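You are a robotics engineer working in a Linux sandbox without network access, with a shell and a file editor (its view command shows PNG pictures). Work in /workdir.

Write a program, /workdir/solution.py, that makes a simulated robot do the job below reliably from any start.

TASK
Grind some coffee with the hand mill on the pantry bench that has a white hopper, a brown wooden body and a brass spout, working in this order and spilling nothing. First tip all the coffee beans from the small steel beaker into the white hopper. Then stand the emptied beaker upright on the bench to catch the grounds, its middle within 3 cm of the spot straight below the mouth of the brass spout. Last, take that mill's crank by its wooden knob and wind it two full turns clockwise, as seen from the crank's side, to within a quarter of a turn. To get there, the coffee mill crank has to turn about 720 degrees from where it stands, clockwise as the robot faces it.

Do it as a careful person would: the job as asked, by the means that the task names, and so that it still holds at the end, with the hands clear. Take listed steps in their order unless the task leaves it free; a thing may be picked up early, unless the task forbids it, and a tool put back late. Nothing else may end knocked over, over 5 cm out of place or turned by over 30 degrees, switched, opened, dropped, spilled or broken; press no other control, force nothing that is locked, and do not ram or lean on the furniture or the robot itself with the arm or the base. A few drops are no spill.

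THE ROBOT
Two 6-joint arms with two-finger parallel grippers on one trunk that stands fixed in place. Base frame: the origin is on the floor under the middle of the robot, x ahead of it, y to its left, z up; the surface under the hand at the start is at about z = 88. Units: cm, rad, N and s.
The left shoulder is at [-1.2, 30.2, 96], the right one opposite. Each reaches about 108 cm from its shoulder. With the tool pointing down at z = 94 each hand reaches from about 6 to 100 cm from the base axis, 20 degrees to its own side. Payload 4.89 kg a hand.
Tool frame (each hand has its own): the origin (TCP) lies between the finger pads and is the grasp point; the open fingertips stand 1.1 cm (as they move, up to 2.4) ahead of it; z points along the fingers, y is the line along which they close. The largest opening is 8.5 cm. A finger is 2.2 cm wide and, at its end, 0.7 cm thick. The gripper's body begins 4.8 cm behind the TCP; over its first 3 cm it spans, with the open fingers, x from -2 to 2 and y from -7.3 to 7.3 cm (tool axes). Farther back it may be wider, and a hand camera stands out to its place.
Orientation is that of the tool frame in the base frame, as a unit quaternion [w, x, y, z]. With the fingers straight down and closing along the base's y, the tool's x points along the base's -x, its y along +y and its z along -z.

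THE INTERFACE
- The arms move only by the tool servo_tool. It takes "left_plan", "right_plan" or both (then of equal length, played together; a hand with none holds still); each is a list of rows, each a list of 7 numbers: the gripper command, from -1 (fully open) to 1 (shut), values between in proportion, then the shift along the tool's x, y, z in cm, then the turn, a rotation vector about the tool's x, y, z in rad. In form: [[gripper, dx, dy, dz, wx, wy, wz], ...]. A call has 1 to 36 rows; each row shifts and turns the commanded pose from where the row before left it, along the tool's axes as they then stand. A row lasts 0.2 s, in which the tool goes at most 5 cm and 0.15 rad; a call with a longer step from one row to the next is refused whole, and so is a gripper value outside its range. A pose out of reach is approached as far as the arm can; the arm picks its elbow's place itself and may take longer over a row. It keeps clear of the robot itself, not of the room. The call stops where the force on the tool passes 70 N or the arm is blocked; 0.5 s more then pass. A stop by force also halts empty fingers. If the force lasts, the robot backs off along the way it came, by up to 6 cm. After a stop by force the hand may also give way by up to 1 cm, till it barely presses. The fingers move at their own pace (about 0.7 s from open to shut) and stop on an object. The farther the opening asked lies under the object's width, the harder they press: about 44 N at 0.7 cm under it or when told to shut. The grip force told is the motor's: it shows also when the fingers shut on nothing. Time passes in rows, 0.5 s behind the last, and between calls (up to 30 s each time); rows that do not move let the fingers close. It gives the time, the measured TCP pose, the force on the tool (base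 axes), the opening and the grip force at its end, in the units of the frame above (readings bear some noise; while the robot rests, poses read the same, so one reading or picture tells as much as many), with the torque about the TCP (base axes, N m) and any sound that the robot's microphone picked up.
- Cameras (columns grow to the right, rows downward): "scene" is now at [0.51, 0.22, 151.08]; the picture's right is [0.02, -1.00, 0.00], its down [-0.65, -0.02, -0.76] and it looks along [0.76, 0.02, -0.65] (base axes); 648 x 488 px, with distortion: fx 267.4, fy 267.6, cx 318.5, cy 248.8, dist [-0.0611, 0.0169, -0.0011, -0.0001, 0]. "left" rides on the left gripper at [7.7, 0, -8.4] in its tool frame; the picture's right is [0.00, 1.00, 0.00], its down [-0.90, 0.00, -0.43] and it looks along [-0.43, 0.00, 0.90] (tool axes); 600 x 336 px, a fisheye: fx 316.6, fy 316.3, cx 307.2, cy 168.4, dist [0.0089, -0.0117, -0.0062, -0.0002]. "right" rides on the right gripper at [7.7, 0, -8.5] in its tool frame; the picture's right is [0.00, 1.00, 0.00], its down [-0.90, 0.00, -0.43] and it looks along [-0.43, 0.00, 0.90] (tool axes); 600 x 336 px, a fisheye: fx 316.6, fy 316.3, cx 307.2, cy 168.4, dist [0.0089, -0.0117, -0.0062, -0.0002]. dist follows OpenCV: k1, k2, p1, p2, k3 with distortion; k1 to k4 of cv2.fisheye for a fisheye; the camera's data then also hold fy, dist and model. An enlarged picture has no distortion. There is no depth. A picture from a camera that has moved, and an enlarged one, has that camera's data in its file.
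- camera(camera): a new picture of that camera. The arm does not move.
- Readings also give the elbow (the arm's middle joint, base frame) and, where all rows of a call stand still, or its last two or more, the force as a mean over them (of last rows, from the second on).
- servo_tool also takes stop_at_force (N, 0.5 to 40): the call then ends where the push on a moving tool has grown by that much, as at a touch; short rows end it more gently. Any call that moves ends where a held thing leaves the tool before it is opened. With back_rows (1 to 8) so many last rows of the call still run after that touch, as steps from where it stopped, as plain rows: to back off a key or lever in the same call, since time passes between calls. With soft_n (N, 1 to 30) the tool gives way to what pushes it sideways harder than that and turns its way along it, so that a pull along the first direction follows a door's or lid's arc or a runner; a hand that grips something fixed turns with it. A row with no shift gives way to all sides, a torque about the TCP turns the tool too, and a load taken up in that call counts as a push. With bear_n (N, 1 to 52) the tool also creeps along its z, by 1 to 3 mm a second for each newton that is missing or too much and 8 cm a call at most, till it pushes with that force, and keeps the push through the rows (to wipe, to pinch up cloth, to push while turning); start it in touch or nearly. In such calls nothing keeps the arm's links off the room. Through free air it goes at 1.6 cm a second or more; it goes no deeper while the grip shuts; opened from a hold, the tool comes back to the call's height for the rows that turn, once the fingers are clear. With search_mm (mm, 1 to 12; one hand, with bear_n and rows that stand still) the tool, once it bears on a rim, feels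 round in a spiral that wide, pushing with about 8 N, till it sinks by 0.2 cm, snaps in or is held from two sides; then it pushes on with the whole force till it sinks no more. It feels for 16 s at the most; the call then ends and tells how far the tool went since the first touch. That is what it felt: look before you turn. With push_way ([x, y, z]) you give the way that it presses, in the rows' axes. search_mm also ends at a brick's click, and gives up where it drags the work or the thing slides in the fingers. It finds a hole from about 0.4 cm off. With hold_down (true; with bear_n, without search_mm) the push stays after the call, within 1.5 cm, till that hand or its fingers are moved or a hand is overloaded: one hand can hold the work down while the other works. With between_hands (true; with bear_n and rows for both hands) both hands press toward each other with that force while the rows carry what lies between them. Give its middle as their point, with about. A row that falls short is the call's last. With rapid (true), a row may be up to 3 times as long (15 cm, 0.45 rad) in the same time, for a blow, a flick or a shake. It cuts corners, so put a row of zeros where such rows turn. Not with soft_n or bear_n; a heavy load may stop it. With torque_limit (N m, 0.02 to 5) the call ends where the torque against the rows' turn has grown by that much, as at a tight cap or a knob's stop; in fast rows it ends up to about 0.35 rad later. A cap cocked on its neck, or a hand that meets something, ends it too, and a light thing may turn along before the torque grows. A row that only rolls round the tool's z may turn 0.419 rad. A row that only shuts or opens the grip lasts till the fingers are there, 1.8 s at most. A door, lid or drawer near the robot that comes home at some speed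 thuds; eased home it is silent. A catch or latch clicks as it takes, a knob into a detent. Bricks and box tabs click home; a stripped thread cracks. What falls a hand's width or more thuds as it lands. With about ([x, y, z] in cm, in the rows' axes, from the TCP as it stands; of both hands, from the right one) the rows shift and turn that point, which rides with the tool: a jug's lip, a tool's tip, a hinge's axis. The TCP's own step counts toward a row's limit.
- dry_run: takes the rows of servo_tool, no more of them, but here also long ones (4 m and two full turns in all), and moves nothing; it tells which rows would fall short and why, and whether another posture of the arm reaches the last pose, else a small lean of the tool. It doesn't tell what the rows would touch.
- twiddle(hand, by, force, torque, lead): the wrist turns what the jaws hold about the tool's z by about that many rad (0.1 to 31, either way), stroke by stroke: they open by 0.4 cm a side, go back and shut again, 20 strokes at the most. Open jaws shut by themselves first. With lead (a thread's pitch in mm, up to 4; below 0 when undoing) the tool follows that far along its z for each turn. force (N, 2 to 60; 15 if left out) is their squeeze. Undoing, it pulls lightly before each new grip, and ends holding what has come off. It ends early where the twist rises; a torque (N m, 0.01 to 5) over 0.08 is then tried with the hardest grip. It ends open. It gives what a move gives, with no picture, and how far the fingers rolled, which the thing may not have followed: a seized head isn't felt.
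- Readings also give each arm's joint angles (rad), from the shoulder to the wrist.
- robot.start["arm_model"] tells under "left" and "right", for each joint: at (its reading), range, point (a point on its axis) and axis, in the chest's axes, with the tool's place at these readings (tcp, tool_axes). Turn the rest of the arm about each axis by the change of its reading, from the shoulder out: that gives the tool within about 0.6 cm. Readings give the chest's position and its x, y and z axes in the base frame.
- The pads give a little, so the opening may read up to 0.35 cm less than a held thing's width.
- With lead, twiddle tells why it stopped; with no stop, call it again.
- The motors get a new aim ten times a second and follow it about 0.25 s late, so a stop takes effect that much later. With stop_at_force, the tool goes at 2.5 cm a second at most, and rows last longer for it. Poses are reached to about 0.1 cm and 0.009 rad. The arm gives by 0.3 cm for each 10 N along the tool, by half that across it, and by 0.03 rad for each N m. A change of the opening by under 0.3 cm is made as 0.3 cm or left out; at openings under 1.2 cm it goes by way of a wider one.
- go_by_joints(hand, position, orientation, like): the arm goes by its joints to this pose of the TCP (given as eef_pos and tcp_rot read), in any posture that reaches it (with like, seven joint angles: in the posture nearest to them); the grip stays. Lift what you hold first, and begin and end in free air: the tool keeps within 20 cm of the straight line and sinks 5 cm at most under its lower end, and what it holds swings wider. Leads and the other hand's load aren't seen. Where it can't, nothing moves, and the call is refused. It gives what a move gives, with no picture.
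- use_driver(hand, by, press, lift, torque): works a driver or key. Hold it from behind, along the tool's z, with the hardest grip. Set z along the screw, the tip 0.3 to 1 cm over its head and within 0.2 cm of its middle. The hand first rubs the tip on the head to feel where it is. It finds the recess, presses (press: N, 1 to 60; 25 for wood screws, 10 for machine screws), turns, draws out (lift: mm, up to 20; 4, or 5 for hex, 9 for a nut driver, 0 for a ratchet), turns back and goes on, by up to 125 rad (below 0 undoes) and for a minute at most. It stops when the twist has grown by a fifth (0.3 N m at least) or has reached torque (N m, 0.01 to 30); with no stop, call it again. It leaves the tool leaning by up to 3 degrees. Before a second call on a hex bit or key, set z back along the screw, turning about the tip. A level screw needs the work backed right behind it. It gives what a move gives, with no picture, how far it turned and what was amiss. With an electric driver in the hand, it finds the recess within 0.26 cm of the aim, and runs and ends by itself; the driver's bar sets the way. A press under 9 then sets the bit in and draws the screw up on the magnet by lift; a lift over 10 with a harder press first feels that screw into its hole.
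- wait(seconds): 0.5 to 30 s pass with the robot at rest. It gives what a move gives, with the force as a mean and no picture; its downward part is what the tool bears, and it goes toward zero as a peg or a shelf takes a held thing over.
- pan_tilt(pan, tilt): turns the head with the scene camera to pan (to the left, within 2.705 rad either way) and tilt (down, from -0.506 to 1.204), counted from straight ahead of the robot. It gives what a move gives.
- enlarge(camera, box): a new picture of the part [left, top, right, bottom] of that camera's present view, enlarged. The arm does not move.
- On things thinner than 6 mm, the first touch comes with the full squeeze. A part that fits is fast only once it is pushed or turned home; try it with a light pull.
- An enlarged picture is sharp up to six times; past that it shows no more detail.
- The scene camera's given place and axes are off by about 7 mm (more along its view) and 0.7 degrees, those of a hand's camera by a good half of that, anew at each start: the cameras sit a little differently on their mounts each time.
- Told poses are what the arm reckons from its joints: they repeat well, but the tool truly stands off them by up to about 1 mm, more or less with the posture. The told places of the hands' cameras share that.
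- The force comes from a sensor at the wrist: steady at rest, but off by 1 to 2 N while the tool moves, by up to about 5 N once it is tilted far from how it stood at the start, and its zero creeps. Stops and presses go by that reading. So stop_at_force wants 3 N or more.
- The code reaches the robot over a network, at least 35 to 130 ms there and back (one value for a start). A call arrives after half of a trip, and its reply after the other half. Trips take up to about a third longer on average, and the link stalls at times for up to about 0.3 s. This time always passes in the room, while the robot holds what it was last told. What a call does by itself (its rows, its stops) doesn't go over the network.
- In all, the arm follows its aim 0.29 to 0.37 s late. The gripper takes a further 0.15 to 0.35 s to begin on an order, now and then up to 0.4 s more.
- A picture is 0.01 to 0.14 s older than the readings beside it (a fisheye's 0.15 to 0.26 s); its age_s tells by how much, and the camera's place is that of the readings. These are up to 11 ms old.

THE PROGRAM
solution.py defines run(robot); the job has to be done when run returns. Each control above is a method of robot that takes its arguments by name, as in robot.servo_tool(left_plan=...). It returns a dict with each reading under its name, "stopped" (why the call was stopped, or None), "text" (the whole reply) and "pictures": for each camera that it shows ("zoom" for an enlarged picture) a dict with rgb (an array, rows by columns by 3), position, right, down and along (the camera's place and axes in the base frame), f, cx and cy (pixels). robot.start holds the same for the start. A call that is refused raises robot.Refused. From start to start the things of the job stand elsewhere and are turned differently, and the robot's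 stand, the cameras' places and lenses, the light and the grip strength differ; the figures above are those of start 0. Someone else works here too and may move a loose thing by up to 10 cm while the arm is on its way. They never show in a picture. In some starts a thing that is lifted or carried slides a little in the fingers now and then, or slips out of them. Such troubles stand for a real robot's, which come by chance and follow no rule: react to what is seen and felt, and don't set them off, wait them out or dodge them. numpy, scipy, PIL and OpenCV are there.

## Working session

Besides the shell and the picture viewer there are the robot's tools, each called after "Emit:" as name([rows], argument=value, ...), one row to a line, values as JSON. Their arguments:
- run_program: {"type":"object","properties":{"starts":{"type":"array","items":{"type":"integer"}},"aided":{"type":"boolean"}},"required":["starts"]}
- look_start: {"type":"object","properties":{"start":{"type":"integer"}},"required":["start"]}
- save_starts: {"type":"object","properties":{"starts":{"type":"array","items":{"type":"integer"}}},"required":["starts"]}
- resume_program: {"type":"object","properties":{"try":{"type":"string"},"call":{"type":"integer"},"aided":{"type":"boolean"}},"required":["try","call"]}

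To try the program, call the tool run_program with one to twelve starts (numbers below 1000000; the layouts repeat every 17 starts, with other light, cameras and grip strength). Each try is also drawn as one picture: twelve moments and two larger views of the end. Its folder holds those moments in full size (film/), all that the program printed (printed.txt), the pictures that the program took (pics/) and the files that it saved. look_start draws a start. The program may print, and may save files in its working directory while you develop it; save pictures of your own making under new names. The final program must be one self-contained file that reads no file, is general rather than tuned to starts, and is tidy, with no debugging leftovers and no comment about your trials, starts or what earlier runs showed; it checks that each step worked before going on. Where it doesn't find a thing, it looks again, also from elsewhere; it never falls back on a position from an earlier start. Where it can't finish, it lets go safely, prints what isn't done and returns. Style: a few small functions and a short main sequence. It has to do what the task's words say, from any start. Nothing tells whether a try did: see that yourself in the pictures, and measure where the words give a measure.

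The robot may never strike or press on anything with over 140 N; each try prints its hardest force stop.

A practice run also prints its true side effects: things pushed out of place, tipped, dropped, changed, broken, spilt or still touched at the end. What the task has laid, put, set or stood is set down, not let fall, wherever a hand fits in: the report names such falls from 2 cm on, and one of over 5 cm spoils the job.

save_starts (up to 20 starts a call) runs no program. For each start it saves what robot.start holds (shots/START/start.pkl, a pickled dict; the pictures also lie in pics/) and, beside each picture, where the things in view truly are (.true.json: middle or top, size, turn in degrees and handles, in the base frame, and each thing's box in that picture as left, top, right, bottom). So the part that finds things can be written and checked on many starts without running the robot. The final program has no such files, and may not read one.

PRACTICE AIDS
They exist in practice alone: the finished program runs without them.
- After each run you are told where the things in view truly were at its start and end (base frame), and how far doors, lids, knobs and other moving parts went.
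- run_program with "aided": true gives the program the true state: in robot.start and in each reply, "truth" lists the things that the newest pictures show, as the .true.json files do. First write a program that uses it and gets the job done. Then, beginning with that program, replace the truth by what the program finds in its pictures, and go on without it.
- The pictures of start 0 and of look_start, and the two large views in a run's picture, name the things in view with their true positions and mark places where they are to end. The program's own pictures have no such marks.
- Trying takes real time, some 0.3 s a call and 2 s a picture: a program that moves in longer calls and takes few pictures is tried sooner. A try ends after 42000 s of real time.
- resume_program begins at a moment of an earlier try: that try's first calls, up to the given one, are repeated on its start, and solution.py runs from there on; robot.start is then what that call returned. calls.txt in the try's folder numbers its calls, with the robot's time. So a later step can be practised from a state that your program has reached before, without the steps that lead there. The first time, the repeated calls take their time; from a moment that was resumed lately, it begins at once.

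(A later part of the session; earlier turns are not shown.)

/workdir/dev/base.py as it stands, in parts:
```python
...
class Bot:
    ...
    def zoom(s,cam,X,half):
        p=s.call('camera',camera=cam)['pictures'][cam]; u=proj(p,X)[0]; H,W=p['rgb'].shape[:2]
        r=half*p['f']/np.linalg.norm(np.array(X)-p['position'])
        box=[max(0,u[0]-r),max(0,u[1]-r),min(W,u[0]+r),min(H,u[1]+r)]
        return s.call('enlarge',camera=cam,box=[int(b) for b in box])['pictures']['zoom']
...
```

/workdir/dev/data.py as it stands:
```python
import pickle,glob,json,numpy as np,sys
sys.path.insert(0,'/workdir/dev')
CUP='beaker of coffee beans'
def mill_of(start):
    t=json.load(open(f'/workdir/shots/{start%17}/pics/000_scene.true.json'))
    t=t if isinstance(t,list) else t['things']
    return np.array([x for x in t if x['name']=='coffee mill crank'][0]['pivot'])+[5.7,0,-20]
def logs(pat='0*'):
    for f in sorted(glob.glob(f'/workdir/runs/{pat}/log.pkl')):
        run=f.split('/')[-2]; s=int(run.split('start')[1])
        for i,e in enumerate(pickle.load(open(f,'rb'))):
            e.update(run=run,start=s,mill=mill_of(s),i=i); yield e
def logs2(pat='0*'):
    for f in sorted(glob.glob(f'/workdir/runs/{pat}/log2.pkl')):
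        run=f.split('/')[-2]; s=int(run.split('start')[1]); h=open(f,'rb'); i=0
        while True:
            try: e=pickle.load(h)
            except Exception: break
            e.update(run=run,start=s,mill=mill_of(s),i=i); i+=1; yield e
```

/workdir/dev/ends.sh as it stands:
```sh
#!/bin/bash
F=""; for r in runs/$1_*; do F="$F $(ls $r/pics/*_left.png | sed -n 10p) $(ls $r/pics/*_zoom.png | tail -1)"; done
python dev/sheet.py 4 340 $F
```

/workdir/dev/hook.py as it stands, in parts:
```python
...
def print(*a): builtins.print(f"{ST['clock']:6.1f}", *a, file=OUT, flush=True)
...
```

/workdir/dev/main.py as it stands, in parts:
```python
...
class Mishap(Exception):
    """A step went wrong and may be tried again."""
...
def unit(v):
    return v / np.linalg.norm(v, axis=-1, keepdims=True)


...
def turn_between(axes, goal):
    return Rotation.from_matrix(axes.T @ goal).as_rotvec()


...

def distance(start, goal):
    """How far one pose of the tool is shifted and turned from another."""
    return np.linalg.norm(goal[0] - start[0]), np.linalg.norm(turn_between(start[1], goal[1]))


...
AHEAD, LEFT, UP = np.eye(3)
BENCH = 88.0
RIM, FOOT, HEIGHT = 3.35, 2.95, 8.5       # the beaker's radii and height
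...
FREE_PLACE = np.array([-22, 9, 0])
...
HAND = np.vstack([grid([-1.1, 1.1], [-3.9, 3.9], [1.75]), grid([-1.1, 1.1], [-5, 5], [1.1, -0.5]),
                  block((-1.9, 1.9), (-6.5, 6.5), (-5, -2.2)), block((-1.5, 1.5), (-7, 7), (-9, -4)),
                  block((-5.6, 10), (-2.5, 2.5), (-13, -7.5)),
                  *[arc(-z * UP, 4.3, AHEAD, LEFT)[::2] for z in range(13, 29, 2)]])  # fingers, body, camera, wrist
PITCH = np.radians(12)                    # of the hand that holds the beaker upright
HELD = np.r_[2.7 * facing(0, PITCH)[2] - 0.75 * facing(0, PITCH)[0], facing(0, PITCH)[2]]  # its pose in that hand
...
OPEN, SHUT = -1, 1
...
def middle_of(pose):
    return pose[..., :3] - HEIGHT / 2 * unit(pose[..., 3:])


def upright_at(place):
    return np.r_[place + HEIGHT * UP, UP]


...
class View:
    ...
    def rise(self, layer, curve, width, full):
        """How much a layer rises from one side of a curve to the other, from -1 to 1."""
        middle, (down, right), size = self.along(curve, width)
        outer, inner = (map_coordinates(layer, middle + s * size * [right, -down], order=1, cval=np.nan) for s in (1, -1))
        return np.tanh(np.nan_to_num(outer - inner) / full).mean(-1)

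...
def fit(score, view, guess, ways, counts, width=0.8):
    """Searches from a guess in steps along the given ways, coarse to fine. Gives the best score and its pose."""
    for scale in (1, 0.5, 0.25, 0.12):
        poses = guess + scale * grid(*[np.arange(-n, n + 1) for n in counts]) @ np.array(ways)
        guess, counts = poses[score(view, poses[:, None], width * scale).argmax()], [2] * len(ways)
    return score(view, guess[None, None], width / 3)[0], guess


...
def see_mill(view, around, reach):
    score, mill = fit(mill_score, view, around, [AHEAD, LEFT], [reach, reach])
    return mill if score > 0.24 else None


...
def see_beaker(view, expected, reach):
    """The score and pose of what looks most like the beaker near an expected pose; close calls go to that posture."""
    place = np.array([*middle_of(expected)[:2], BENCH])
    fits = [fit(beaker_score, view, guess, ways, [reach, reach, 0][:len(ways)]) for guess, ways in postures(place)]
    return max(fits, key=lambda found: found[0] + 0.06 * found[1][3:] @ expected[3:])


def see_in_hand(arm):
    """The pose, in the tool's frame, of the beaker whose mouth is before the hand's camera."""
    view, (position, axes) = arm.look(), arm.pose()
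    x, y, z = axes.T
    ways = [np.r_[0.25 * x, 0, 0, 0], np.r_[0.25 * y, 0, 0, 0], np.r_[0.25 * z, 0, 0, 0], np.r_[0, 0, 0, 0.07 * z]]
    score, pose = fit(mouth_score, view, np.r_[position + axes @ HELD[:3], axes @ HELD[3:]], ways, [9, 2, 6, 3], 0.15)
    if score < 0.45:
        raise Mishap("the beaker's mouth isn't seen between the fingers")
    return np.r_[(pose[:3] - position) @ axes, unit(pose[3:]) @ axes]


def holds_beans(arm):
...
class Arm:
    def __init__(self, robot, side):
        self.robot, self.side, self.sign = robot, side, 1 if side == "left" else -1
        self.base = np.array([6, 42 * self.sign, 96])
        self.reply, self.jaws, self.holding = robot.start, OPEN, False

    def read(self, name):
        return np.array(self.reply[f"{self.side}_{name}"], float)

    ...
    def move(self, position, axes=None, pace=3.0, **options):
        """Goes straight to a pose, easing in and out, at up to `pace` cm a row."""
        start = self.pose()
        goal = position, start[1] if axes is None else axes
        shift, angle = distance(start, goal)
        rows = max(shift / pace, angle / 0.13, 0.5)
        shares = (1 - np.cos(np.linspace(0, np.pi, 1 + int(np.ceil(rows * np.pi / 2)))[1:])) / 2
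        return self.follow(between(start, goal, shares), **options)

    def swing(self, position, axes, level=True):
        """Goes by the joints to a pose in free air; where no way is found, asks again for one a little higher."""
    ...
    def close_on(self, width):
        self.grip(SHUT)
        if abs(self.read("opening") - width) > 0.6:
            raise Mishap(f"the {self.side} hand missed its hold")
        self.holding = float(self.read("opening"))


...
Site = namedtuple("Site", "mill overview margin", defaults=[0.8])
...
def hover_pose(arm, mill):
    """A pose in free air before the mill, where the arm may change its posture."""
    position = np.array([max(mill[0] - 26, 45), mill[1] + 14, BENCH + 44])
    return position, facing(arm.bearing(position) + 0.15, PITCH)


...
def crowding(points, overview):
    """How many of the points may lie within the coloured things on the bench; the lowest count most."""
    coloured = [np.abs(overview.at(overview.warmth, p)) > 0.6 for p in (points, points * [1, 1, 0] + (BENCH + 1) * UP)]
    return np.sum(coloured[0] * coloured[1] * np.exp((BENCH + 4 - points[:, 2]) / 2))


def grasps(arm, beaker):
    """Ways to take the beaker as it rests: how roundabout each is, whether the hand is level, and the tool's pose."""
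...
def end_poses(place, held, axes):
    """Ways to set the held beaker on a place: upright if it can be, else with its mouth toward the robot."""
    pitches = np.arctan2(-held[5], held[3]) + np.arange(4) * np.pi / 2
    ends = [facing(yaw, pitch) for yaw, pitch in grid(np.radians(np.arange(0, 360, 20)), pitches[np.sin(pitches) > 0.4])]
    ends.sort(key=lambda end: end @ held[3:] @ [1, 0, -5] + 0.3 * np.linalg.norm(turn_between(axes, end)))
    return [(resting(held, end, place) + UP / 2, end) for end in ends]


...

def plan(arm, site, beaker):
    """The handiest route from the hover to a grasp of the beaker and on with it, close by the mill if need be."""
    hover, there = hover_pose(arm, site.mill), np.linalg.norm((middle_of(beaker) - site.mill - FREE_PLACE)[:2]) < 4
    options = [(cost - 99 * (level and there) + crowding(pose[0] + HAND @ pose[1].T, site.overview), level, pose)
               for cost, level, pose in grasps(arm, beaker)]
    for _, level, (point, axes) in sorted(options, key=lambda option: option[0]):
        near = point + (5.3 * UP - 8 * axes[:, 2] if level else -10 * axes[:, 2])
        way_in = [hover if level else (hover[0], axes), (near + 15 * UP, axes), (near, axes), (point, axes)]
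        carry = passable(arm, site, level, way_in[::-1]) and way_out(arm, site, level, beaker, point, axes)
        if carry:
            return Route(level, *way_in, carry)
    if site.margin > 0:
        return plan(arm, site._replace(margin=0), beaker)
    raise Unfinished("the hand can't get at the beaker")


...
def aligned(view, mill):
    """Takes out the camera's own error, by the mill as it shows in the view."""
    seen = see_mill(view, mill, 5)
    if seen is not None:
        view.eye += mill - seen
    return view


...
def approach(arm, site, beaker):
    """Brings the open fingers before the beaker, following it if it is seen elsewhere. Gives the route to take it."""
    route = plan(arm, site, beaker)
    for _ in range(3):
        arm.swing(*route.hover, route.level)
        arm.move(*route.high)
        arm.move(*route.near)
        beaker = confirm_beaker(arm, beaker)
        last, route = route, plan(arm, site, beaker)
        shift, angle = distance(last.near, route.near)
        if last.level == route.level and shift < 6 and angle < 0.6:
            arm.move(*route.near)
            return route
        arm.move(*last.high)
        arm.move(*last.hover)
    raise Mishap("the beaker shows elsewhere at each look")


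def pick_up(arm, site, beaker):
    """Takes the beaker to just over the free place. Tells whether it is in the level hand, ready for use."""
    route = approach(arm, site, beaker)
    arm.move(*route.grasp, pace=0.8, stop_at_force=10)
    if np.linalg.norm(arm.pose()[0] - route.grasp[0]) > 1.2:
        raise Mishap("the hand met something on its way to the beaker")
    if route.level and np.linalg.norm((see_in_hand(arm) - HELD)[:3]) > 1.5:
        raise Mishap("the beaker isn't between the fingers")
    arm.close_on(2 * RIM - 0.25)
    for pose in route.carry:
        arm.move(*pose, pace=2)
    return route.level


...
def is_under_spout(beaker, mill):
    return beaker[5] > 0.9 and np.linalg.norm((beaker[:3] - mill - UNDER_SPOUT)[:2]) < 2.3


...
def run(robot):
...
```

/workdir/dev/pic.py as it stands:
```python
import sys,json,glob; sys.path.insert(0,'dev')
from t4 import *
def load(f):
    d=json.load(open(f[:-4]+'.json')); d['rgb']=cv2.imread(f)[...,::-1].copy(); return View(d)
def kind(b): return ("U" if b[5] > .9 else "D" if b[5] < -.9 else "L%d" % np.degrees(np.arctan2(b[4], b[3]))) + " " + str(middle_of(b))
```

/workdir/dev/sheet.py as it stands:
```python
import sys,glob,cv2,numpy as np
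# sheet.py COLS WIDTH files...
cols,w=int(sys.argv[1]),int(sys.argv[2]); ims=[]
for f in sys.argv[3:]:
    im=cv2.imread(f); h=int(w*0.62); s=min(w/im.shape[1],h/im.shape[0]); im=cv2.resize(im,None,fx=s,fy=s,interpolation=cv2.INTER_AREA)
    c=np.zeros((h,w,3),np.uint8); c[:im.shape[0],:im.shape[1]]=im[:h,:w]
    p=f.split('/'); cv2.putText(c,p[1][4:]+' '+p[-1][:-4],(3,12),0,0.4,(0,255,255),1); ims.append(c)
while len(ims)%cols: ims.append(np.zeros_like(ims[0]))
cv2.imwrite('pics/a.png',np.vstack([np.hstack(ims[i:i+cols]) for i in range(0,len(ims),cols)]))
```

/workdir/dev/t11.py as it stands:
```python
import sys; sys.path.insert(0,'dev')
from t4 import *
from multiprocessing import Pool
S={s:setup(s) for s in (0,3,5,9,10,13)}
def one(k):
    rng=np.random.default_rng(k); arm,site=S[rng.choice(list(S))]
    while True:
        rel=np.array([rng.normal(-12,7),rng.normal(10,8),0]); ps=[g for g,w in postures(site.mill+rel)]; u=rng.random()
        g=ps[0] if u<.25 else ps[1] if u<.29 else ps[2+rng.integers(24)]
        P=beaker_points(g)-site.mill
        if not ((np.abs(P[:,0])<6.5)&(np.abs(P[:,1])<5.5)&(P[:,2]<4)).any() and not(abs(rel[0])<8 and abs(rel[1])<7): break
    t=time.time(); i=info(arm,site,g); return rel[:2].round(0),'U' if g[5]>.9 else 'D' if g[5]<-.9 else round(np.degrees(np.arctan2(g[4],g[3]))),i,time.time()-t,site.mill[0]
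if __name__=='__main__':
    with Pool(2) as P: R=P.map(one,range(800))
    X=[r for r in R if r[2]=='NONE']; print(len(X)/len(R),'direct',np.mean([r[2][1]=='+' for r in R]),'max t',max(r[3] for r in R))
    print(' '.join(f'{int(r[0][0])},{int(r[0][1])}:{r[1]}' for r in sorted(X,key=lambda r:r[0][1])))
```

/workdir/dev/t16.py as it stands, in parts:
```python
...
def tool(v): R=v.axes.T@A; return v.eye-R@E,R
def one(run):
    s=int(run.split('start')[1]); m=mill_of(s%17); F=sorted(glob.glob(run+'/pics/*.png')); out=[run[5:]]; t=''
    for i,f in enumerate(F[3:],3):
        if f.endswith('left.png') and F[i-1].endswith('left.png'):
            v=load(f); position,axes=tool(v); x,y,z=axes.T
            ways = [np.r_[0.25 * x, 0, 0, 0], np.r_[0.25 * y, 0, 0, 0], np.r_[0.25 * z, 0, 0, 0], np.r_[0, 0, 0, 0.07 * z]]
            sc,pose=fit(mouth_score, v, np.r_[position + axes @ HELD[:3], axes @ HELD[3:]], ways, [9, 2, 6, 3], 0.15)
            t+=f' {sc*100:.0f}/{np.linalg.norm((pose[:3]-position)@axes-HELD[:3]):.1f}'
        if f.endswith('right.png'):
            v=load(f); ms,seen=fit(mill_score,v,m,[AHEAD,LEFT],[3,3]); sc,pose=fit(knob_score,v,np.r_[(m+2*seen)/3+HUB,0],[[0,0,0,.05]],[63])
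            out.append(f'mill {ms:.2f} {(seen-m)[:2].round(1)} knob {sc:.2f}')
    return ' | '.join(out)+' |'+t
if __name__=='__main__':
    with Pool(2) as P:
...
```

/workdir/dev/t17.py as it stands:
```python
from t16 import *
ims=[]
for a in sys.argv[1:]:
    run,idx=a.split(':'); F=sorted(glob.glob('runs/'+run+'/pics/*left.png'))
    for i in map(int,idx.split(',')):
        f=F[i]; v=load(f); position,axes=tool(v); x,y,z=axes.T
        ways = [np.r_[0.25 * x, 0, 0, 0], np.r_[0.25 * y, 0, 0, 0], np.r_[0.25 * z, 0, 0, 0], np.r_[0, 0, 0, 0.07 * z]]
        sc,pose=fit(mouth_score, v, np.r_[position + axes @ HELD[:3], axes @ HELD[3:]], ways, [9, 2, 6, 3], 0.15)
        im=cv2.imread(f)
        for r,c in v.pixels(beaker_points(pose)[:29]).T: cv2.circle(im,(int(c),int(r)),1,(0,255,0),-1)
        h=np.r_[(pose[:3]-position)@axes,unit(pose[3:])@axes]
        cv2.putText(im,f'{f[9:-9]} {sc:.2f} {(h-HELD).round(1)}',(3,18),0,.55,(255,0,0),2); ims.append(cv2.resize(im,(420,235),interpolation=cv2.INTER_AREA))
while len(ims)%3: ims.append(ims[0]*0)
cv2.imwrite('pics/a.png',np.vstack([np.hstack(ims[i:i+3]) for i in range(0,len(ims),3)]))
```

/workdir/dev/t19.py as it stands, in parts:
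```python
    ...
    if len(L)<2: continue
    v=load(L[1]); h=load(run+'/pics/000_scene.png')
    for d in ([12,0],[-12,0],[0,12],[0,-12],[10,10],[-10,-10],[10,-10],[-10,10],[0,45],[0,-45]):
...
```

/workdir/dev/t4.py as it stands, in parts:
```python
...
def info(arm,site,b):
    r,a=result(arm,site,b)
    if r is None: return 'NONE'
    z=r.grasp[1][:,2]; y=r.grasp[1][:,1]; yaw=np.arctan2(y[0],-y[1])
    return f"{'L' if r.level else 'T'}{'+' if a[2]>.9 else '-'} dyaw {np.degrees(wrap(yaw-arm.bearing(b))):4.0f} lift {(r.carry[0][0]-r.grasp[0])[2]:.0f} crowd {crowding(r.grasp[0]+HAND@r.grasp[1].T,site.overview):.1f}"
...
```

```bash
cd /workdir && cat > dev/t20.py <<'EOF'
from t16 import *
def replay(run,n):
    s=int(run.split('start')[1]); m0=mill_of(s%17); F=sorted(glob.glob(run+'/pics/*.png'))
    ov=load(run+'/pics/000_scene.png'); mh=see_mill(ov,np.array([70,0,BENCH]),45); L=[f for f in F if f.endswith('left.png')]
    m=see_mill(load(L[1]),mh,5); print(run,'head',mh,'hand',m,'true',m0); site=Site(m,aligned(ov,m)); arm=Arm(r,'left'); b=None
    for f in F[4:4+n]:
        v=load(f) if not f.endswith('scene.png') else None
        if f.endswith('zoom.png'):
            sc,b=see_beaker(aligned(v,m),upright_at(m+FREE_PLACE),32); print(f[-12:-4],f'{sc:.2f}',kind(b),info(arm,site,b))
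        elif f.endswith('left.png'):
            position,axes=tool(v); x,y,z=axes.T
            if position[2]>BENCH+8 or axes[2,2]<-.5:
                sc,b=see_beaker(v,b,12); print('  ',f[-12:-4],f'{sc:.2f}',kind(b),info(arm,site,b))
            else:
                ways = [np.r_[0.25 * x, 0, 0, 0], np.r_[0.25 * y, 0, 0, 0], np.r_[0.25 * z, 0, 0, 0], np.r_[0, 0, 0, 0.07 * z]]
                sc,pose=fit(mouth_score, v, np.r_[position + axes @ HELD[:3], axes @ HELD[3:]], ways, [9, 2, 6, 3], 0.15)
                print('     in hand',f'{sc:.2f}',np.r_[(pose[:3]-position)@axes,unit(pose[3:])@axes]-HELD,'mouth',pose[:3],'tcp',position)
if __name__=='__main__':
    for a in sys.argv[1:]: replay('runs/'+a.split(':')[0],int(a.split(':')[1]))
EOF
python dev/t20.py 024_start34:10 024_start250000:12 024_start54315:5; python dev/sheet.py 3 420 $(ls runs/024_start34/pics/*_left.png | sed -n 3,5p) $(ls runs/024_start250000/pics/*_left.png | sed -n 3,5p)
```

```text
runs/024_start34 head [ 64.   -14.75  88.  ] hand [ 64.75 -14.75  88.  ] true [ 65. -15.  88.]
009_zoom 0.73 U [31.25 12.63 92.25] L+ dyaw   30 lift 5 crowd 4.0
   014_left 0.79 U [30.13 12.88 92.25] T+ dyaw -180 lift 5 crowd 0.0
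   023_left 0.82 U [30.63 12.25 92.25] L+ dyaw   30 lift 5 crowd 6.8
   031_left 0.79 U [30.13 12.87 92.25] T+ dyaw -180 lift 5 crowd 0.0
039_zoom 0.72 U [31.25 12.63 92.25] L+ dyaw   30 lift 5 crowd 4.0
   044_left 0.77 U [30.13 12.88 92.25] T+ dyaw -180 lift 5 crowd 0.0
   053_left 0.83 U [30.63 12.26 92.25] L+ dyaw   30 lift 5 crowd 6.8
   061_left 0.79 U [30.13 12.88 92.25] T+ dyaw -180 lift 5 crowd 0.0
runs/024_start250000 head [69.87 -9.5  88.  ] hand [69.49 -9.5  88.  ] true [ 70. -10.  88.]
009_zoom 0.77 U [38.49  6.87 92.25] L+ dyaw   15 lift 5 crowd 0.4
   014_left 0.77 U [37.99  6.62 92.25] L+ dyaw   15 lift 5 crowd 0.7
     in hand 0.99 [-1.    0.25  1.4   0.   -0.   -0.  ] mouth [38.93  5.89 95.38] tcp [38.72  6.32 93.95]
028_zoom 0.76 U [38.49  6.87 92.25] L+ dyaw   15 lift 5 crowd 0.4
   033_left 0.77 U [37.99  6.62 92.25] L+ dyaw   15 lift 5 crowd 0.7
     in hand 0.99 [-0.94  0.19  1.41  0.   -0.    0.01] mouth [38.93  5.88 95.4 ] tcp [38.67  6.27 93.91]
047_zoom 0.76 U [37.99  6.75 92.25] L+ dyaw   15 lift 5 crowd 0.7
   052_left 0.78 U [37.99  6.5  92.25] L+ dyaw   15 lift 5 crowd 0.5
     in hand 0.99 [-0.87  0.16  1.37  0.    0.    0.  ] mouth [38.92  5.86 95.39] tcp [38.66  6.23 93.84]
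runs/024_start54315 head [ 66.63 -17.5   88.  ] hand [ 64.76 -14.38  88.  ] true [ 65. -15.  88.]
009_zoom 0.75 U [30.38 14.12 92.25] T+ dyaw -180 lift 5 crowd 0.0
   015_left 0.83 U [30.26 12.12 92.25] L+ dyaw   30 lift 5 crowd 1.6
   023_left 0.74 U [30.76 12.87 92.25] L+ dyaw   30 lift 5 crowd 1.4
     in hand 0.99 [-0.47 -0.03  0.56  0.   -0.    0.01] mouth [31.21 12.63 96.  ] tcp [31.49 12.5  93.88]
```

View /workdir/pics/a.png

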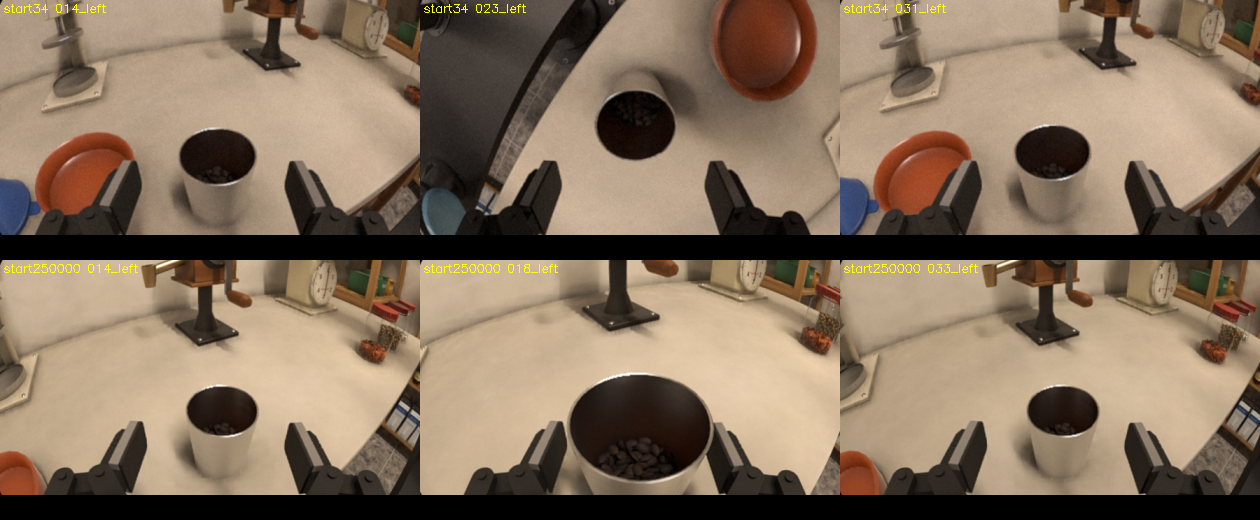

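```bash
cd /workdir && cat > dev/t21.py <<'EOF'
from t16 import *
def one(run):
    s=int(run.split('start')[1]); m0=mill_of(s%17); F=sorted(glob.glob(run+'/pics/*.png')); L=[f for f in F if f.endswith('left.png')]
    if len(L)<4: return None
    T=json.load(open(f'shots/{s%17}/pics/000_scene.true.json')); T=T if isinstance(T,list) else T['things']; c=np.array([x for x in T if x['name']==CUP][0]['centre']); true=np.r_[c[:2],BENCH+HEIGHT]
    m=see_mill(load(L[1]),m0,5)
    for f in L[2:]:
        v=load(f); position,axes=tool(v); x,y,z=axes.T
        if position[2]<BENCH+8 and axes[2,2]>-.5: break
    if np.linalg.norm(position[:2]-c[:2])>4: return None
    ways = [np.r_[0.25 * x, 0, 0, 0], np.r_[0.25 * y, 0, 0, 0], np.r_[0.25 * z, 0, 0, 0], np.r_[0, 0, 0, 0.07 * z]]
    sc,pose=fit(mouth_score, v, np.r_[position + axes @ HELD[:3], axes @ HELD[3:]], ways, [9, 2, 6, 3], 0.15)
    mouth=pose[:3]; ray=mouth-v.eye; fixed=mouth+ray*(BENCH+HEIGHT-mouth[2])/ray[2]
    fw=unit(z*[1,1,0]); B=np.array([fw,np.cross(UP,fw),UP]); want=position+axes@HELD[:3]
    return np.r_[s,B@(mouth-true),(B@(fixed-true))[:2],np.linalg.norm(mouth-want),np.linalg.norm(fixed-want),(m-m0)[:2],(B@(want-true))[:2]]
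if __name__=='__main__':
    with Pool(2) as P: R=np.array([r for r in P.map(one,sorted(glob.glob('runs/01[78]_*')+glob.glob('runs/02[34]_*'))) if r is not None])
    print('start | raw err fwd,left,up | fixed err fwd,left | check raw,fixed | mill err | grasp err')
    print(len(R),'\nmean',R[:,1:].mean(0),'\nsd  ',R[:,1:].std(0),'\nmax ',np.abs(R[:,1:]).max(0))
    for r in R[np.argsort(-R[:,6])[:5]]: print(int(r[0]),r[1:])
    print(987659,R[R[:,0]==987659][0,1:]); print('corr mill x ~ raw, fixed',np.corrcoef(R[:,[8,1,4]].T)[0],' sd of mill-raw, mill-fixed',(R[:,8]-R[:,1]).std(),(R[:,8]-R[:,4]).std())
EOF
python dev/t21.py; python dev/t20.py 024_start987659:24 | cut -c1-130
```

```text
start | raw err fwd,left,up | fixed err fwd,left | check raw,fixed | mill err | grasp err
41 
mean [ 0.13  0.   -0.15 -0.01  0.    0.55  0.27  0.01  0.06 -0.14  0.09] 
sd   [0.43 0.25 0.35 0.38 0.25 0.32 0.1  0.4  0.38 0.38 0.3 ] 
max  [1.81 0.63 1.12 1.47 0.63 1.74 0.54 1.25 0.88 0.97 0.65]
250000 [ 0.39  0.   -1.12 -0.64  0.04  1.74  0.29 -0.62  0.5  -0.78  0.25]
303 [ 0.64 -0.3  -0.83 -0.13 -0.3   1.29  0.17 -0.38 -0.37 -0.22 -0.3 ]
12343 [ 1.81  0.24 -0.35  1.47  0.24  1.01  0.54  1.25 -0.12  0.97  0.3 ]
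101 [ 0.07  0.17 -0.67 -0.53  0.18  0.97  0.21 -0.25  0.37 -0.46  0.35]
14 [ 0.61 -0.63 -0.49  0.16 -0.63  0.93  0.28 -0.5  -0.63 -0.05 -0.54]
987659 [ 0.01  0.02 -0.32 -0.29  0.02  0.63  0.2  -0.25  0.   -0.44  0.02]
corr mill x ~ raw, fixed [1.   0.51 0.76]  sd of mill-raw, mill-fixed 0.4116570602021999 0.2729247164924438
runs/024_start987659 head [ 62.38 -10.25  88.  ] hand [ 59.76 -10.    88.  ] true [ 60. -10.  88.]
009_zoom 0.72 U [29.88  5.88 92.25] L+ dyaw   30 lift 5 crowd 0.0
   014_left 0.79 U [29.76  6.   92.25] L+ dyaw   30 lift 5 crowd 0.0
     in hand 0.99 [-0.35 -0.    0.53 -0.   -0.   -0.01] mouth [30.22  5.81 96.18] tcp [30.48  5.68 93.93]
   023_left 0.19 L18 [40.4   2.63 91.15] T+ dyaw   63 lift 5 crowd 0.0
   027_left 0.17 L-6 [46.83 -9.74 91.15] T- dyaw   42 lift 2 crowd 0.0
   029_left 0.31 D [ 57.07 -22.61  92.25] NONE
   032_left 0.32 L-79 [ 65.33 -13.25  91.15] NONE
   038_left 0.44 L-143 [ 66.68 -24.02  91.15] T+ dyaw   87 lift 1 crowd 0.0
   039_left 0.43 L-143 [ 66.66 -23.92  91.15] T+ dyaw   87 lift 1 crowd 0.0
050_zoom 0.67 U [45.88  2.75 92.25] L+ dyaw   15 lift 5 crowd 0.0
   055_left 0.67 U [45.5   3.   92.25] L+ dyaw   15 lift 5 crowd 0.0
     in hand 0.90 [-0.28  0.03  0.38 -0.    0.   -0.02] mouth [45.82  2.78 96.23] tcp [46.23  2.59 93.88]
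   064_left 0.39 L-34 [ 40.82 -10.42  91.15] T- dyaw -159 lift 1 crowd 0.0
078_zoom 0.70 U [58.26  3.63 92.25] L+ dyaw    0 lift 2 crowd 0.0
134_zoom 0.71 U [58.14  3.5  92.25] L+ dyaw    0 lift 2 crowd 0.0
```

```bash
cd /workdir && python dev/t17.py 024_start987659:11,12 && cp pics/a.png pics/b.png && python - <<'EOF'
import cv2,glob,numpy as np
out=[]
for run in sorted(glob.glob('runs/01[78]_*')+glob.glob('runs/02[34]_*')):
    Z=sorted(glob.glob(run+'/pics/*zoom.png'))
    if len(Z)<2: continue
    c=[]
    for f in (Z[0],Z[-1]):
        im=cv2.GaussianBlur(cv2.imread(f).astype('f4'),(0,0),1.5)+10; w=np.log(im[...,2]/im[...,1]); w-=np.median(w)
        n,lab,st,ce=cv2.connectedComponentsWithStats((w>.45).astype('u1')); k=[i for i in range(1,n) if ce[i][0]<im.shape[1]*.45]
        if not k: break
        k=max(k,key=lambda i:st[i,4]); c.append(np.r_[st[k,0],st[k,1],st[k,0]+st[k,2],st[k,1]+st[k,3]])
    if len(c)==2:
        d=c[1]-c[0]
        if np.abs(d).max()>2: print(run,d,'dish width px',c[1][2]-c[1][0])
        out.append(np.abs(d).max())
print(len(out),sorted(out))
EOF
```

```text
runs/018_start1004 [0 0 0 3] dish width px 107
runs/018_start26 [0 0 0 4] dish width px 126
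runs/024_start36 [ 3  0  2 -1] dish width px 123
41 [np.int32(0), np.int32(0), np.int32(0), np.int32(0), np.int32(0), np.int32(0), np.int32(0), np.int32(0), np.int32(0), np.int32(0), np.int32(0), np.int32(0), np.int32(0), np.int32(0), np.int32(0), np.int32(0), np.int32(1), np.int32(1), np.int32(1), np.int32(1), np.int32(1), np.int32(1), np.int32(1), np.int32(1), np.int32(1), np.int32(1), np.int32(1), np.int32(1), np.int32(1), np.int32(1), np.int32(2), np.int32(2), np.int32(2), np.int32(2), np.int32(2), np.int32(2), np.int32(2), np.int32(2), np.int32(3), np.int32(3), np.int32(4)]
```

View /workdir/pics/b.png

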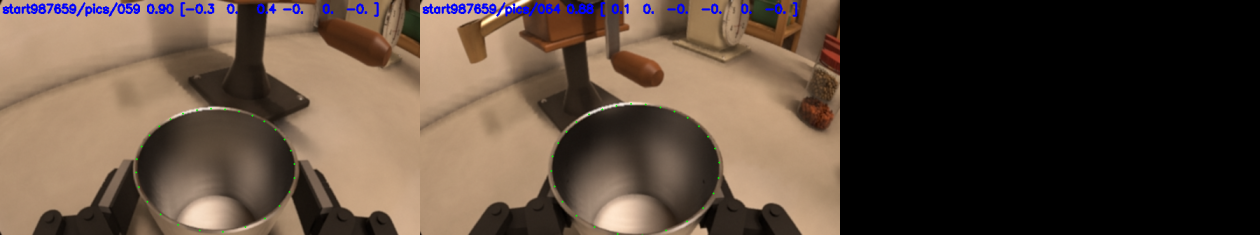

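```bash
cd /workdir && python - <<'EOF'
s=open('dev/main.py').read()
def rep(a,b):
    global s
    assert s.count(a)==1,(a,s.count(a))
    s=s.replace(a,b)
rep('''def distance(start, goal):
    """How far one pose of the tool is shifted and turned from another."""
    return np.linalg.norm(goal[0] - start[0]), np.linalg.norm(turn_between(start[1], goal[1]))
''','''def angle_between(axes, goal):
    return np.linalg.norm(turn_between(axes, goal))
''')
rep('''        shift, angle = distance(start, goal)
        rows = max(shift / pace, angle / 0.13, 0.5)
''','''        rows = max(np.linalg.norm(position - start[0]) / pace, angle_between(start[1], goal[1]) / 0.13, 0.5)
''')
rep('0.3 * np.linalg.norm(turn_between(axes, end)))','0.3 * angle_between(axes, end))')
rep('''def plan(arm, site, beaker):
    """The handiest route from the hover to a grasp of the beaker and on with it, close by the mill if need be."""
    hover, there = hover_pose(arm, site.mill), np.linalg.norm((middle_of(beaker) - site.mill - FREE_PLACE)[:2]) < 4
    options = [(cost - 99 * (level and there) + crowding(pose[0] + HAND @ pose[1].T, site.overview), level, pose)
               for cost, level, pose in grasps(arm, beaker)]
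    for _, level, (point, axes) in sorted(options, key=lambda option: option[0]):
''','''def keeps_to(route, level, axes):
    """Whether a grasp comes from much the same side as a route does."""
    return route is not None and route.level == level and angle_between(route.grasp[1], axes) < 0.6


def plan(arm, site, beaker, begun=None):
    """The handiest route from the hover to a grasp of the beaker and on with it; like one that is begun, if it can."""
    hover, there = hover_pose(arm, site.mill), np.linalg.norm((middle_of(beaker) - site.mill - FREE_PLACE)[:2]) < 4

    def rank(grasp):
        cost, level, (point, axes) = grasp
        return not keeps_to(begun, level, axes), not (level and there), cost + crowding(point + HAND @ axes.T, site.overview)

    for _, level, (point, axes) in sorted(grasps(arm, beaker), key=rank):
''')
rep('''        return not keeps_to(begun, level, axes), not (level and there), cost + crowding(point + HAND @ axes.T, site.overview)
''','''        cost += crowding(point + HAND @ axes.T, site.overview)
        return not keeps_to(begun, level, axes), not (level and there), cost
''')
rep('return plan(arm, site._replace(margin=0), beaker)','return plan(arm, site._replace(margin=0), beaker, begun)')
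rep('''    for _ in range(3):
        arm.swing(*route.hover, route.level)''','''    for attempt in range(3):
        arm.swing(*route.hover, route.level)''')
rep('''        last, route = route, plan(arm, site, beaker)
        shift, angle = distance(last.near, route.near)
        if last.level == route.level and shift < 6 and angle < 0.6:
''','''        last, route = route, plan(arm, site, beaker, route if attempt else None)
        if keeps_to(last, route.level, route.grasp[1]) and np.linalg.norm(route.near[0] - last.near[0]) < 6:
''')
rep('''    if route.level and np.linalg.norm((see_in_hand(arm) - HELD)[:3]) > 1.5:
        raise Mishap("the beaker isn't between the fingers")
    arm.close_on(2 * RIM - 0.25)
''','''    if route.level:
        check_between_fingers(arm)
    arm.close_on(RIM + FOOT)
''')
rep('''    return np.r_[(pose[:3] - position) @ axes, unit(pose[3:]) @ axes]

''','''    return np.r_[(pose[:3] - position) @ axes - arm.range_error, unit(pose[3:]) @ axes]


def check_between_fingers(arm):
    """Looks that the beaker stands between the open fingers. Its known height tells the camera's error in range."""
    mouth, (position, axes) = see_in_hand(arm)[:3], arm.pose()
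    error = (mouth - CAMERA) * (position[2] + mouth @ axes[2] - BENCH - HEIGHT) / ((mouth - CAMERA) @ axes[2])
    if np.linalg.norm(mouth - error - HELD[:3]) > 1.5:
        raise Mishap("the beaker isn't between the fingers")
    arm.range_error += error

''')
rep('''        self.reply, self.jaws, self.holding = robot.start, OPEN, False
''','''        self.reply, self.jaws, self.holding = robot.start, OPEN, False
        self.range_error = np.zeros(3)
''')
rep('''PITCH = np.radians(12) ''','''CAMERA = np.array([7.7, 0, -8.4])         # in the tool's frame, as HAND is
PITCH = np.radians(12) ''')
rep('UNDER_SPOUT)[:2]) < 2.3','UNDER_SPOUT)[:2]) < 2')
rep('''        outer, inner = (map_coordinates(layer, middle + s * size * [right, -down], order=1, cval=np.nan) for s in (1, -1))
''','''        across = size * [right, -down]
        outer, inner = (map_coordinates(layer, middle + s * across, order=1, cval=np.nan) for s in (1, -1))
''')
open('dev/main.py','w').write(s)
EOF
awk 'length>121{print FILENAME": "FNR": "length}' dev/main.py; python dev/t4.py | cut -c1-140 | head -4; python dev/t11.py; python - <<'EOF'
import sys; sys.path.insert(0,'dev')
import pickle,glob,numpy as np
o=[]
for f in glob.glob('runs/01[3-6]_*/log2.pkl'):
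    h=open(f,'rb')
    try:
        while True:
            d=pickle.load(h)
            if d['cam']=='left' and d['opening']<8: o.append(d['opening'])
    except EOFError: pass
print(len(o),min(o),max(o))
EOF
cp dev/main.py solution.py
```

```text
0 0.68 [-0.36  0.37] T+ dyaw -180 lift 5 crowd 0.0 | free L+ dyaw    0 lift 5 crowd 0.0 | spot L+ dyaw    0 lift 2 crowd 0.0 2.2
1 0.69 [-0.43  0.37] L+ dyaw   30 lift 5 crowd 0.7 | free L+ dyaw    0 lift 5 crowd 0.0 | spot L+ dyaw    0 lift 2 crowd 0.0 2.3
2 0.96 [ 0.67 -0.38] L+ dyaw   15 lift 5 crowd 0.1 | free L+ dyaw    0 lift 5 crowd 0.0 | spot L+ dyaw    0 lift 2 crowd 0.0 2.4
3 0.81 [-0.33  0.02] L+ dyaw    0 lift 5 crowd 0.0 | free L+ dyaw    0 lift 5 crowd 0.0 | spot L+ dyaw    0 lift 2 crowd 0.0 2.3
0.01625 direct 0.66125 max t 0.5086190700531006
3,-15:0 -9,-7:U -11,-5:U -13,-1:-30 -10,-1:U -10,0:U 13,9:150 9,9:D 9,11:-165 1,11:30 2,12:15 -1,13:-135 4,14:15
64 6.4 6.61
```

Emit:
run_program(starts=[34,250000,51,68,85,1700])

```text
start 34: the program ran to its end; ended at 263 s after 117 calls; force stops 0; side effects: none; picture: runs/025_start34/film.png
truly, at the start (base frame, cm): beaker of coffee beans middle [30.6, 12.5, 92.3], turned -118.0 degrees; coffee mill middle [65.0, -10.8, 104.0], turned -90.0 degrees; coffee mill spout top [65.0, -2.3, 88.0], turned -90.0 degrees; coffee mill crank middle [54.3, -15.0, 102.2], turned to 0.0 degrees (shut 0.0, open 360.0); burger press lever middle [71.0, 30.2, 123.0], turned to 0.0 degrees (shut 0.0, open 100.0)
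truly, at the end (base frame, cm): beaker of coffee beans middle [65.0, -2.4, 92.3], turned -112.0 degrees; coffee mill middle [65.0, -10.8, 104.0], turned -90.0 degrees; coffee mill spout top [65.0, -2.3, 88.0], turned -90.0 degrees; coffee mill crank middle [54.3, -15.4, 102.2], turned to 715.6 degrees (shut 0.0, open 360.0); burger press lever middle [71.0, 30.2, 123.0], turned to 0.0 degrees (shut 0.0, open 100.0); burger press ram middle [68.0, 35.0, 104.5], slid to 0.0 (shut 0.0, open 8.5); scale pan middle [68.0, -60.0, 113.2], slid to 0.0 (shut -0.1, open 2.1); lid middle [35.0, -45.0, 100.4], turned -90.0 degrees
truly, parts that move: coffee mill crank turns from 0 (shut) to 360 (open) degrees: 0 at the start, -1.9 to 715.6 on the way, 715.6 at the end; burger press lever turns from 0 (shut) to 100 (open) degrees: 0 at the start, 0 to 0 on the way, 0 at the end; burger press ram slides from 0 (shut) to 85 (open) mm: 0 at the start, 0 to 0 on the way, 0 at the end; scale pan slides from -1 (shut) to 21 (open) mm: 0 at the start, 0 to 0 on the way, 0 at the end; scale needle turns from -20 (shut) to 320 (open) degrees: 0 at the start, 0 to 0 on the way, 0 at the end

start 250000: the program ran to its end; ended at 204 s after 91 calls; force stops 0; side effects: none; picture: runs/025_start250000/film.png
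truly, at the start (base frame, cm): beaker of coffee beans middle [38.6, 6.1, 92.3], turned -144.0 degrees; coffee mill middle [70.0, -5.8, 104.0], turned -90.0 degrees; coffee mill spout top [70.0, 2.7, 88.0], turned -90.0 degrees; coffee mill crank middle [59.3, -10.0, 102.2], turned to 0.0 degrees (shut 0.0, open 360.0)
truly, at the end (base frame, cm): beaker of coffee beans middle [70.1, 3.0, 92.3], turned -142.0 degrees; coffee mill middle [70.0, -5.8, 104.0], turned -90.0 degrees; coffee mill spout top [70.0, 2.7, 88.0], turned -90.0 degrees; coffee mill crank middle [59.3, -10.5, 102.2], turned to 715.3 degrees (shut 0.0, open 360.0); burger press lever middle [76.0, 35.2, 123.0], turned to 0.0 degrees (shut 0.0, open 100.0); scale pan middle [73.0, -55.0, 113.2], slid to 0.0 (shut -0.1, open 2.1); lid middle [40.0, -40.0, 100.4], turned -90.0 degrees; burger press ram middle [73.0, 40.0, 104.5], slid to 0.0 (shut 0.0, open 8.5)
truly, parts that move: coffee mill crank turns from 0 (shut) to 360 (open) degrees: 0 at the start, -2.9 to 715.3 on the way, 715.3 at the end; burger press lever turns from 0 (shut) to 100 (open) degrees: 0 at the start, 0 to 0 on the way, 0 at the end; burger press ram slides from 0 (shut) to 85 (open) mm: 0 at the start, 0 to 0 on the way, 0 at the end; scale pan slides from -1 (shut) to 21 (open) mm: 0 at the start, 0 to 0 on the way, 0 at the end; scale needle turns from -20 (shut) to 320 (open) degrees: 0 at the start, 0 to 0 on the way, 0 at the end

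start 51: the program ran to its end; ended at 260 s after 117 calls; force stops 0; side effects: none; picture: runs/025_start51/film.png
truly, at the start (base frame, cm): beaker of coffee beans middle [30.6, 12.5, 92.3], turned -118.0 degrees; coffee mill middle [65.0, -10.8, 104.0], turned -90.0 degrees; coffee mill spout top [65.0, -2.3, 88.0], turned -90.0 degrees; coffee mill crank middle [54.3, -15.0, 102.2], turned to 0.0 degrees (shut 0.0, open 360.0)
truly, at the end (base frame, cm): beaker of coffee beans middle [64.9, -2.1, 92.3], turned -114.0 degrees; coffee mill middle [65.0, -10.8, 104.0], turned -90.0 degrees; coffee mill spout top [65.0, -2.3, 88.0], turned -90.0 degrees; coffee mill crank middle [54.3, -15.5, 102.2], turned to 715.0 degrees (shut 0.0, open 360.0); burger press lever middle [71.0, 30.2, 123.0], turned to 0.0 degrees (shut 0.0, open 100.0); burger press ram middle [68.0, 35.0, 104.5], slid to 0.0 (shut 0.0, open 8.5); scale pan middle [68.0, -60.0, 113.2], slid to 0.0 (shut -0.1, open 2.1); lid middle [35.0, -45.0, 100.4], turned -90.0 degrees
truly, parts that move: coffee mill crank turns from 0 (shut) to 360 (open) degrees: 0 at the start, -3.9 to 715 on the way, 715 at the end; burger press lever turns from 0 (shut) to 100 (open) degrees: 0 at the start, 0 to 0 on the way, 0 at the end; burger press ram slides from 0 (shut) to 85 (open) mm: 0 at the start, 0 to 0 on the way, 0 at the end; scale pan slides from -1 (shut) to 21 (open) mm: 0 at the start, 0 to 0 on the way, 0 at the end; scale needle turns from -20 (shut) to 320 (open) degrees: 0 at the start, 0 to 0 on the way, 0 at the end

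start 68: the program ran to its end; ended at 203 s after 91 calls; force stops 0; side effects: none; picture: runs/025_start68/film.png
truly, at the start (base frame, cm): beaker of coffee beans middle [30.6, 12.5, 92.3], turned -118.0 degrees; coffee mill middle [65.0, -10.8, 104.0], turned -90.0 degrees; coffee mill spout top [65.0, -2.3, 88.0], turned -90.0 degrees; coffee mill crank middle [54.3, -15.0, 102.2], turned to 0.0 degrees (shut 0.0, open 360.0); burger press lever middle [71.0, 30.2, 123.0], turned to 0.0 degrees (shut 0.0, open 100.0)
truly, at the end (base frame, cm): beaker of coffee beans middle [66.0, -3.0, 92.3], turned -140.0 degrees; coffee mill middle [65.0, -10.8, 104.0], turned -90.0 degrees; coffee mill spout top [65.0, -2.3, 88.0], turned -90.0 degrees; coffee mill crank middle [54.3, -15.4, 102.2], turned to 716.0 degrees (shut 0.0, open 360.0); burger press lever middle [71.0, 30.2, 123.0], turned to 0.0 degrees (shut 0.0, open 100.0); burger press ram middle [68.0, 35.0, 104.5], slid to 0.0 (shut 0.0, open 8.5); scale pan middle [68.0, -60.0, 113.2], slid to 0.0 (shut -0.1, open 2.1); lid middle [35.0, -45.0, 100.4], turned -90.0 degrees
truly, parts that move: coffee mill crank turns from 0 (shut) to 360 (open) degrees: 0 at the start, -1.9 to 716 on the way, 716 at the end; burger press lever turns from 0 (shut) to 100 (open) degrees: 0 at the start, 0 to 0 on the way, 0 at the end; burger press ram slides from 0 (shut) to 85 (open) mm: 0 at the start, 0 to 0 on the way, 0 at the end; scale pan slides from -1 (shut) to 21 (open) mm: 0 at the start, 0 to 0 on the way, 0 at the end; scale needle turns from -20 (shut) to 320 (open) degrees: 0 at the start, 0 to 0 on the way, 0 at the end

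start 85: the program ran to its end; ended at 202 s after 91 calls; force stops 0; side effects: none; picture: runs/025_start85/film.png
truly, at the start (base frame, cm): beaker of coffee beans middle [30.6, 12.5, 92.3], turned -118.0 degrees; coffee mill middle [65.0, -10.8, 104.0], turned -90.0 degrees; coffee mill spout top [65.0, -2.3, 88.0], turned -90.0 degrees; coffee mill crank middle [54.3, -15.0, 102.2], turned to 0.0 degrees (shut 0.0, open 360.0); burger press lever middle [71.0, 30.2, 123.0], turned to 0.0 degrees (shut 0.0, open 100.0)
truly, at the end (base frame, cm): beaker of coffee beans middle [64.9, -2.7, 92.3], turned -136.0 degrees; coffee mill middle [65.0, -10.8, 104.0], turned -90.0 degrees; coffee mill spout top [65.0, -2.3, 88.0], turned -90.0 degrees; coffee mill crank middle [54.3, -15.2, 102.2], turned to 717.4 degrees (shut 0.0, open 360.0); burger press lever middle [71.0, 30.2, 123.0], turned to 0.0 degrees (shut 0.0, open 100.0); burger press ram middle [68.0, 35.0, 104.5], slid to 0.0 (shut 0.0, open 8.5); scale pan middle [68.0, -60.0, 113.2], slid to 0.0 (shut -0.1, open 2.1); lid middle [35.0, -45.0, 100.4], turned -90.0 degrees
truly, parts that move: coffee mill crank turns from 0 (shut) to 360 (open) degrees: 0 at the start, -2.1 to 717.4 on the way, 717.4 at the end; burger press lever turns from 0 (shut) to 100 (open) degrees: 0 at the start, 0 to 0 on the way, 0 at the end; burger press ram slides from 0 (shut) to 85 (open) mm: 0 at the start, 0 to 0 on the way, 0 at the end; scale pan slides from -1 (shut) to 21 (open) mm: 0 at the start, 0 to 0 on the way, 0 at the end; scale needle turns from -20 (shut) to 320 (open) degrees: 0 at the start, 0 to 0 on the way, 0 at the end

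start 1700: the program ran to its end; ended at 210 s after 91 calls; force stops 0; side effects: none; picture: runs/025_start1700/film.png
truly, at the start (base frame, cm): beaker of coffee beans middle [30.6, 12.5, 92.3], turned -119.0 degrees; coffee mill middle [65.0, -10.8, 104.0], turned -90.0 degrees; coffee mill spout top [65.0, -2.3, 88.0], turned -90.0 degrees; coffee mill crank middle [54.3, -15.0, 102.2], turned to 0.0 degrees (shut 0.0, open 360.0); burger press lever middle [71.0, 30.1, 123.0], turned to 0.0 degrees (shut 0.0, open 100.0)
truly, at the end (base frame, cm): beaker of coffee beans middle [64.8, -1.8, 92.3], turned -136.0 degrees; coffee mill middle [65.0, -10.8, 104.0], turned -90.0 degrees; coffee mill spout top [65.0, -2.3, 88.0], turned -90.0 degrees; coffee mill crank middle [54.3, -15.6, 102.2], turned to 714.2 degrees (shut 0.0, open 360.0); burger press lever middle [71.0, 30.1, 123.0], turned to 0.0 degrees (shut 0.0, open 100.0); burger press ram middle [68.0, 35.0, 104.5], slid to 0.0 (shut 0.0, open 8.5); scale pan middle [68.0, -60.0, 113.2], slid to 0.0 (shut -0.1, open 2.1); lid middle [35.0, -45.0, 100.4], turned -90.0 degrees
truly, parts that move: coffee mill crank turns from 0 (shut) to 360 (open) degrees: 0 at the start, -7.3 to 714.2 on the way, 714.2 at the end; burger press lever turns from 0 (shut) to 100 (open) degrees: 0 at the start, 0 to 0 on the way, 0 at the end; burger press ram slides from 0 (shut) to 85 (open) mm: 0 at the start, 0 to 0 on the way, 0 at the end; scale pan slides from -1 (shut) to 21 (open) mm: 0 at the start, 0 to 0 on the way, 0 at the end; scale needle turns from -20 (shut) to 320 (open) degrees: 0 at the start, 0 to 0 on the way, 0 at the end
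```

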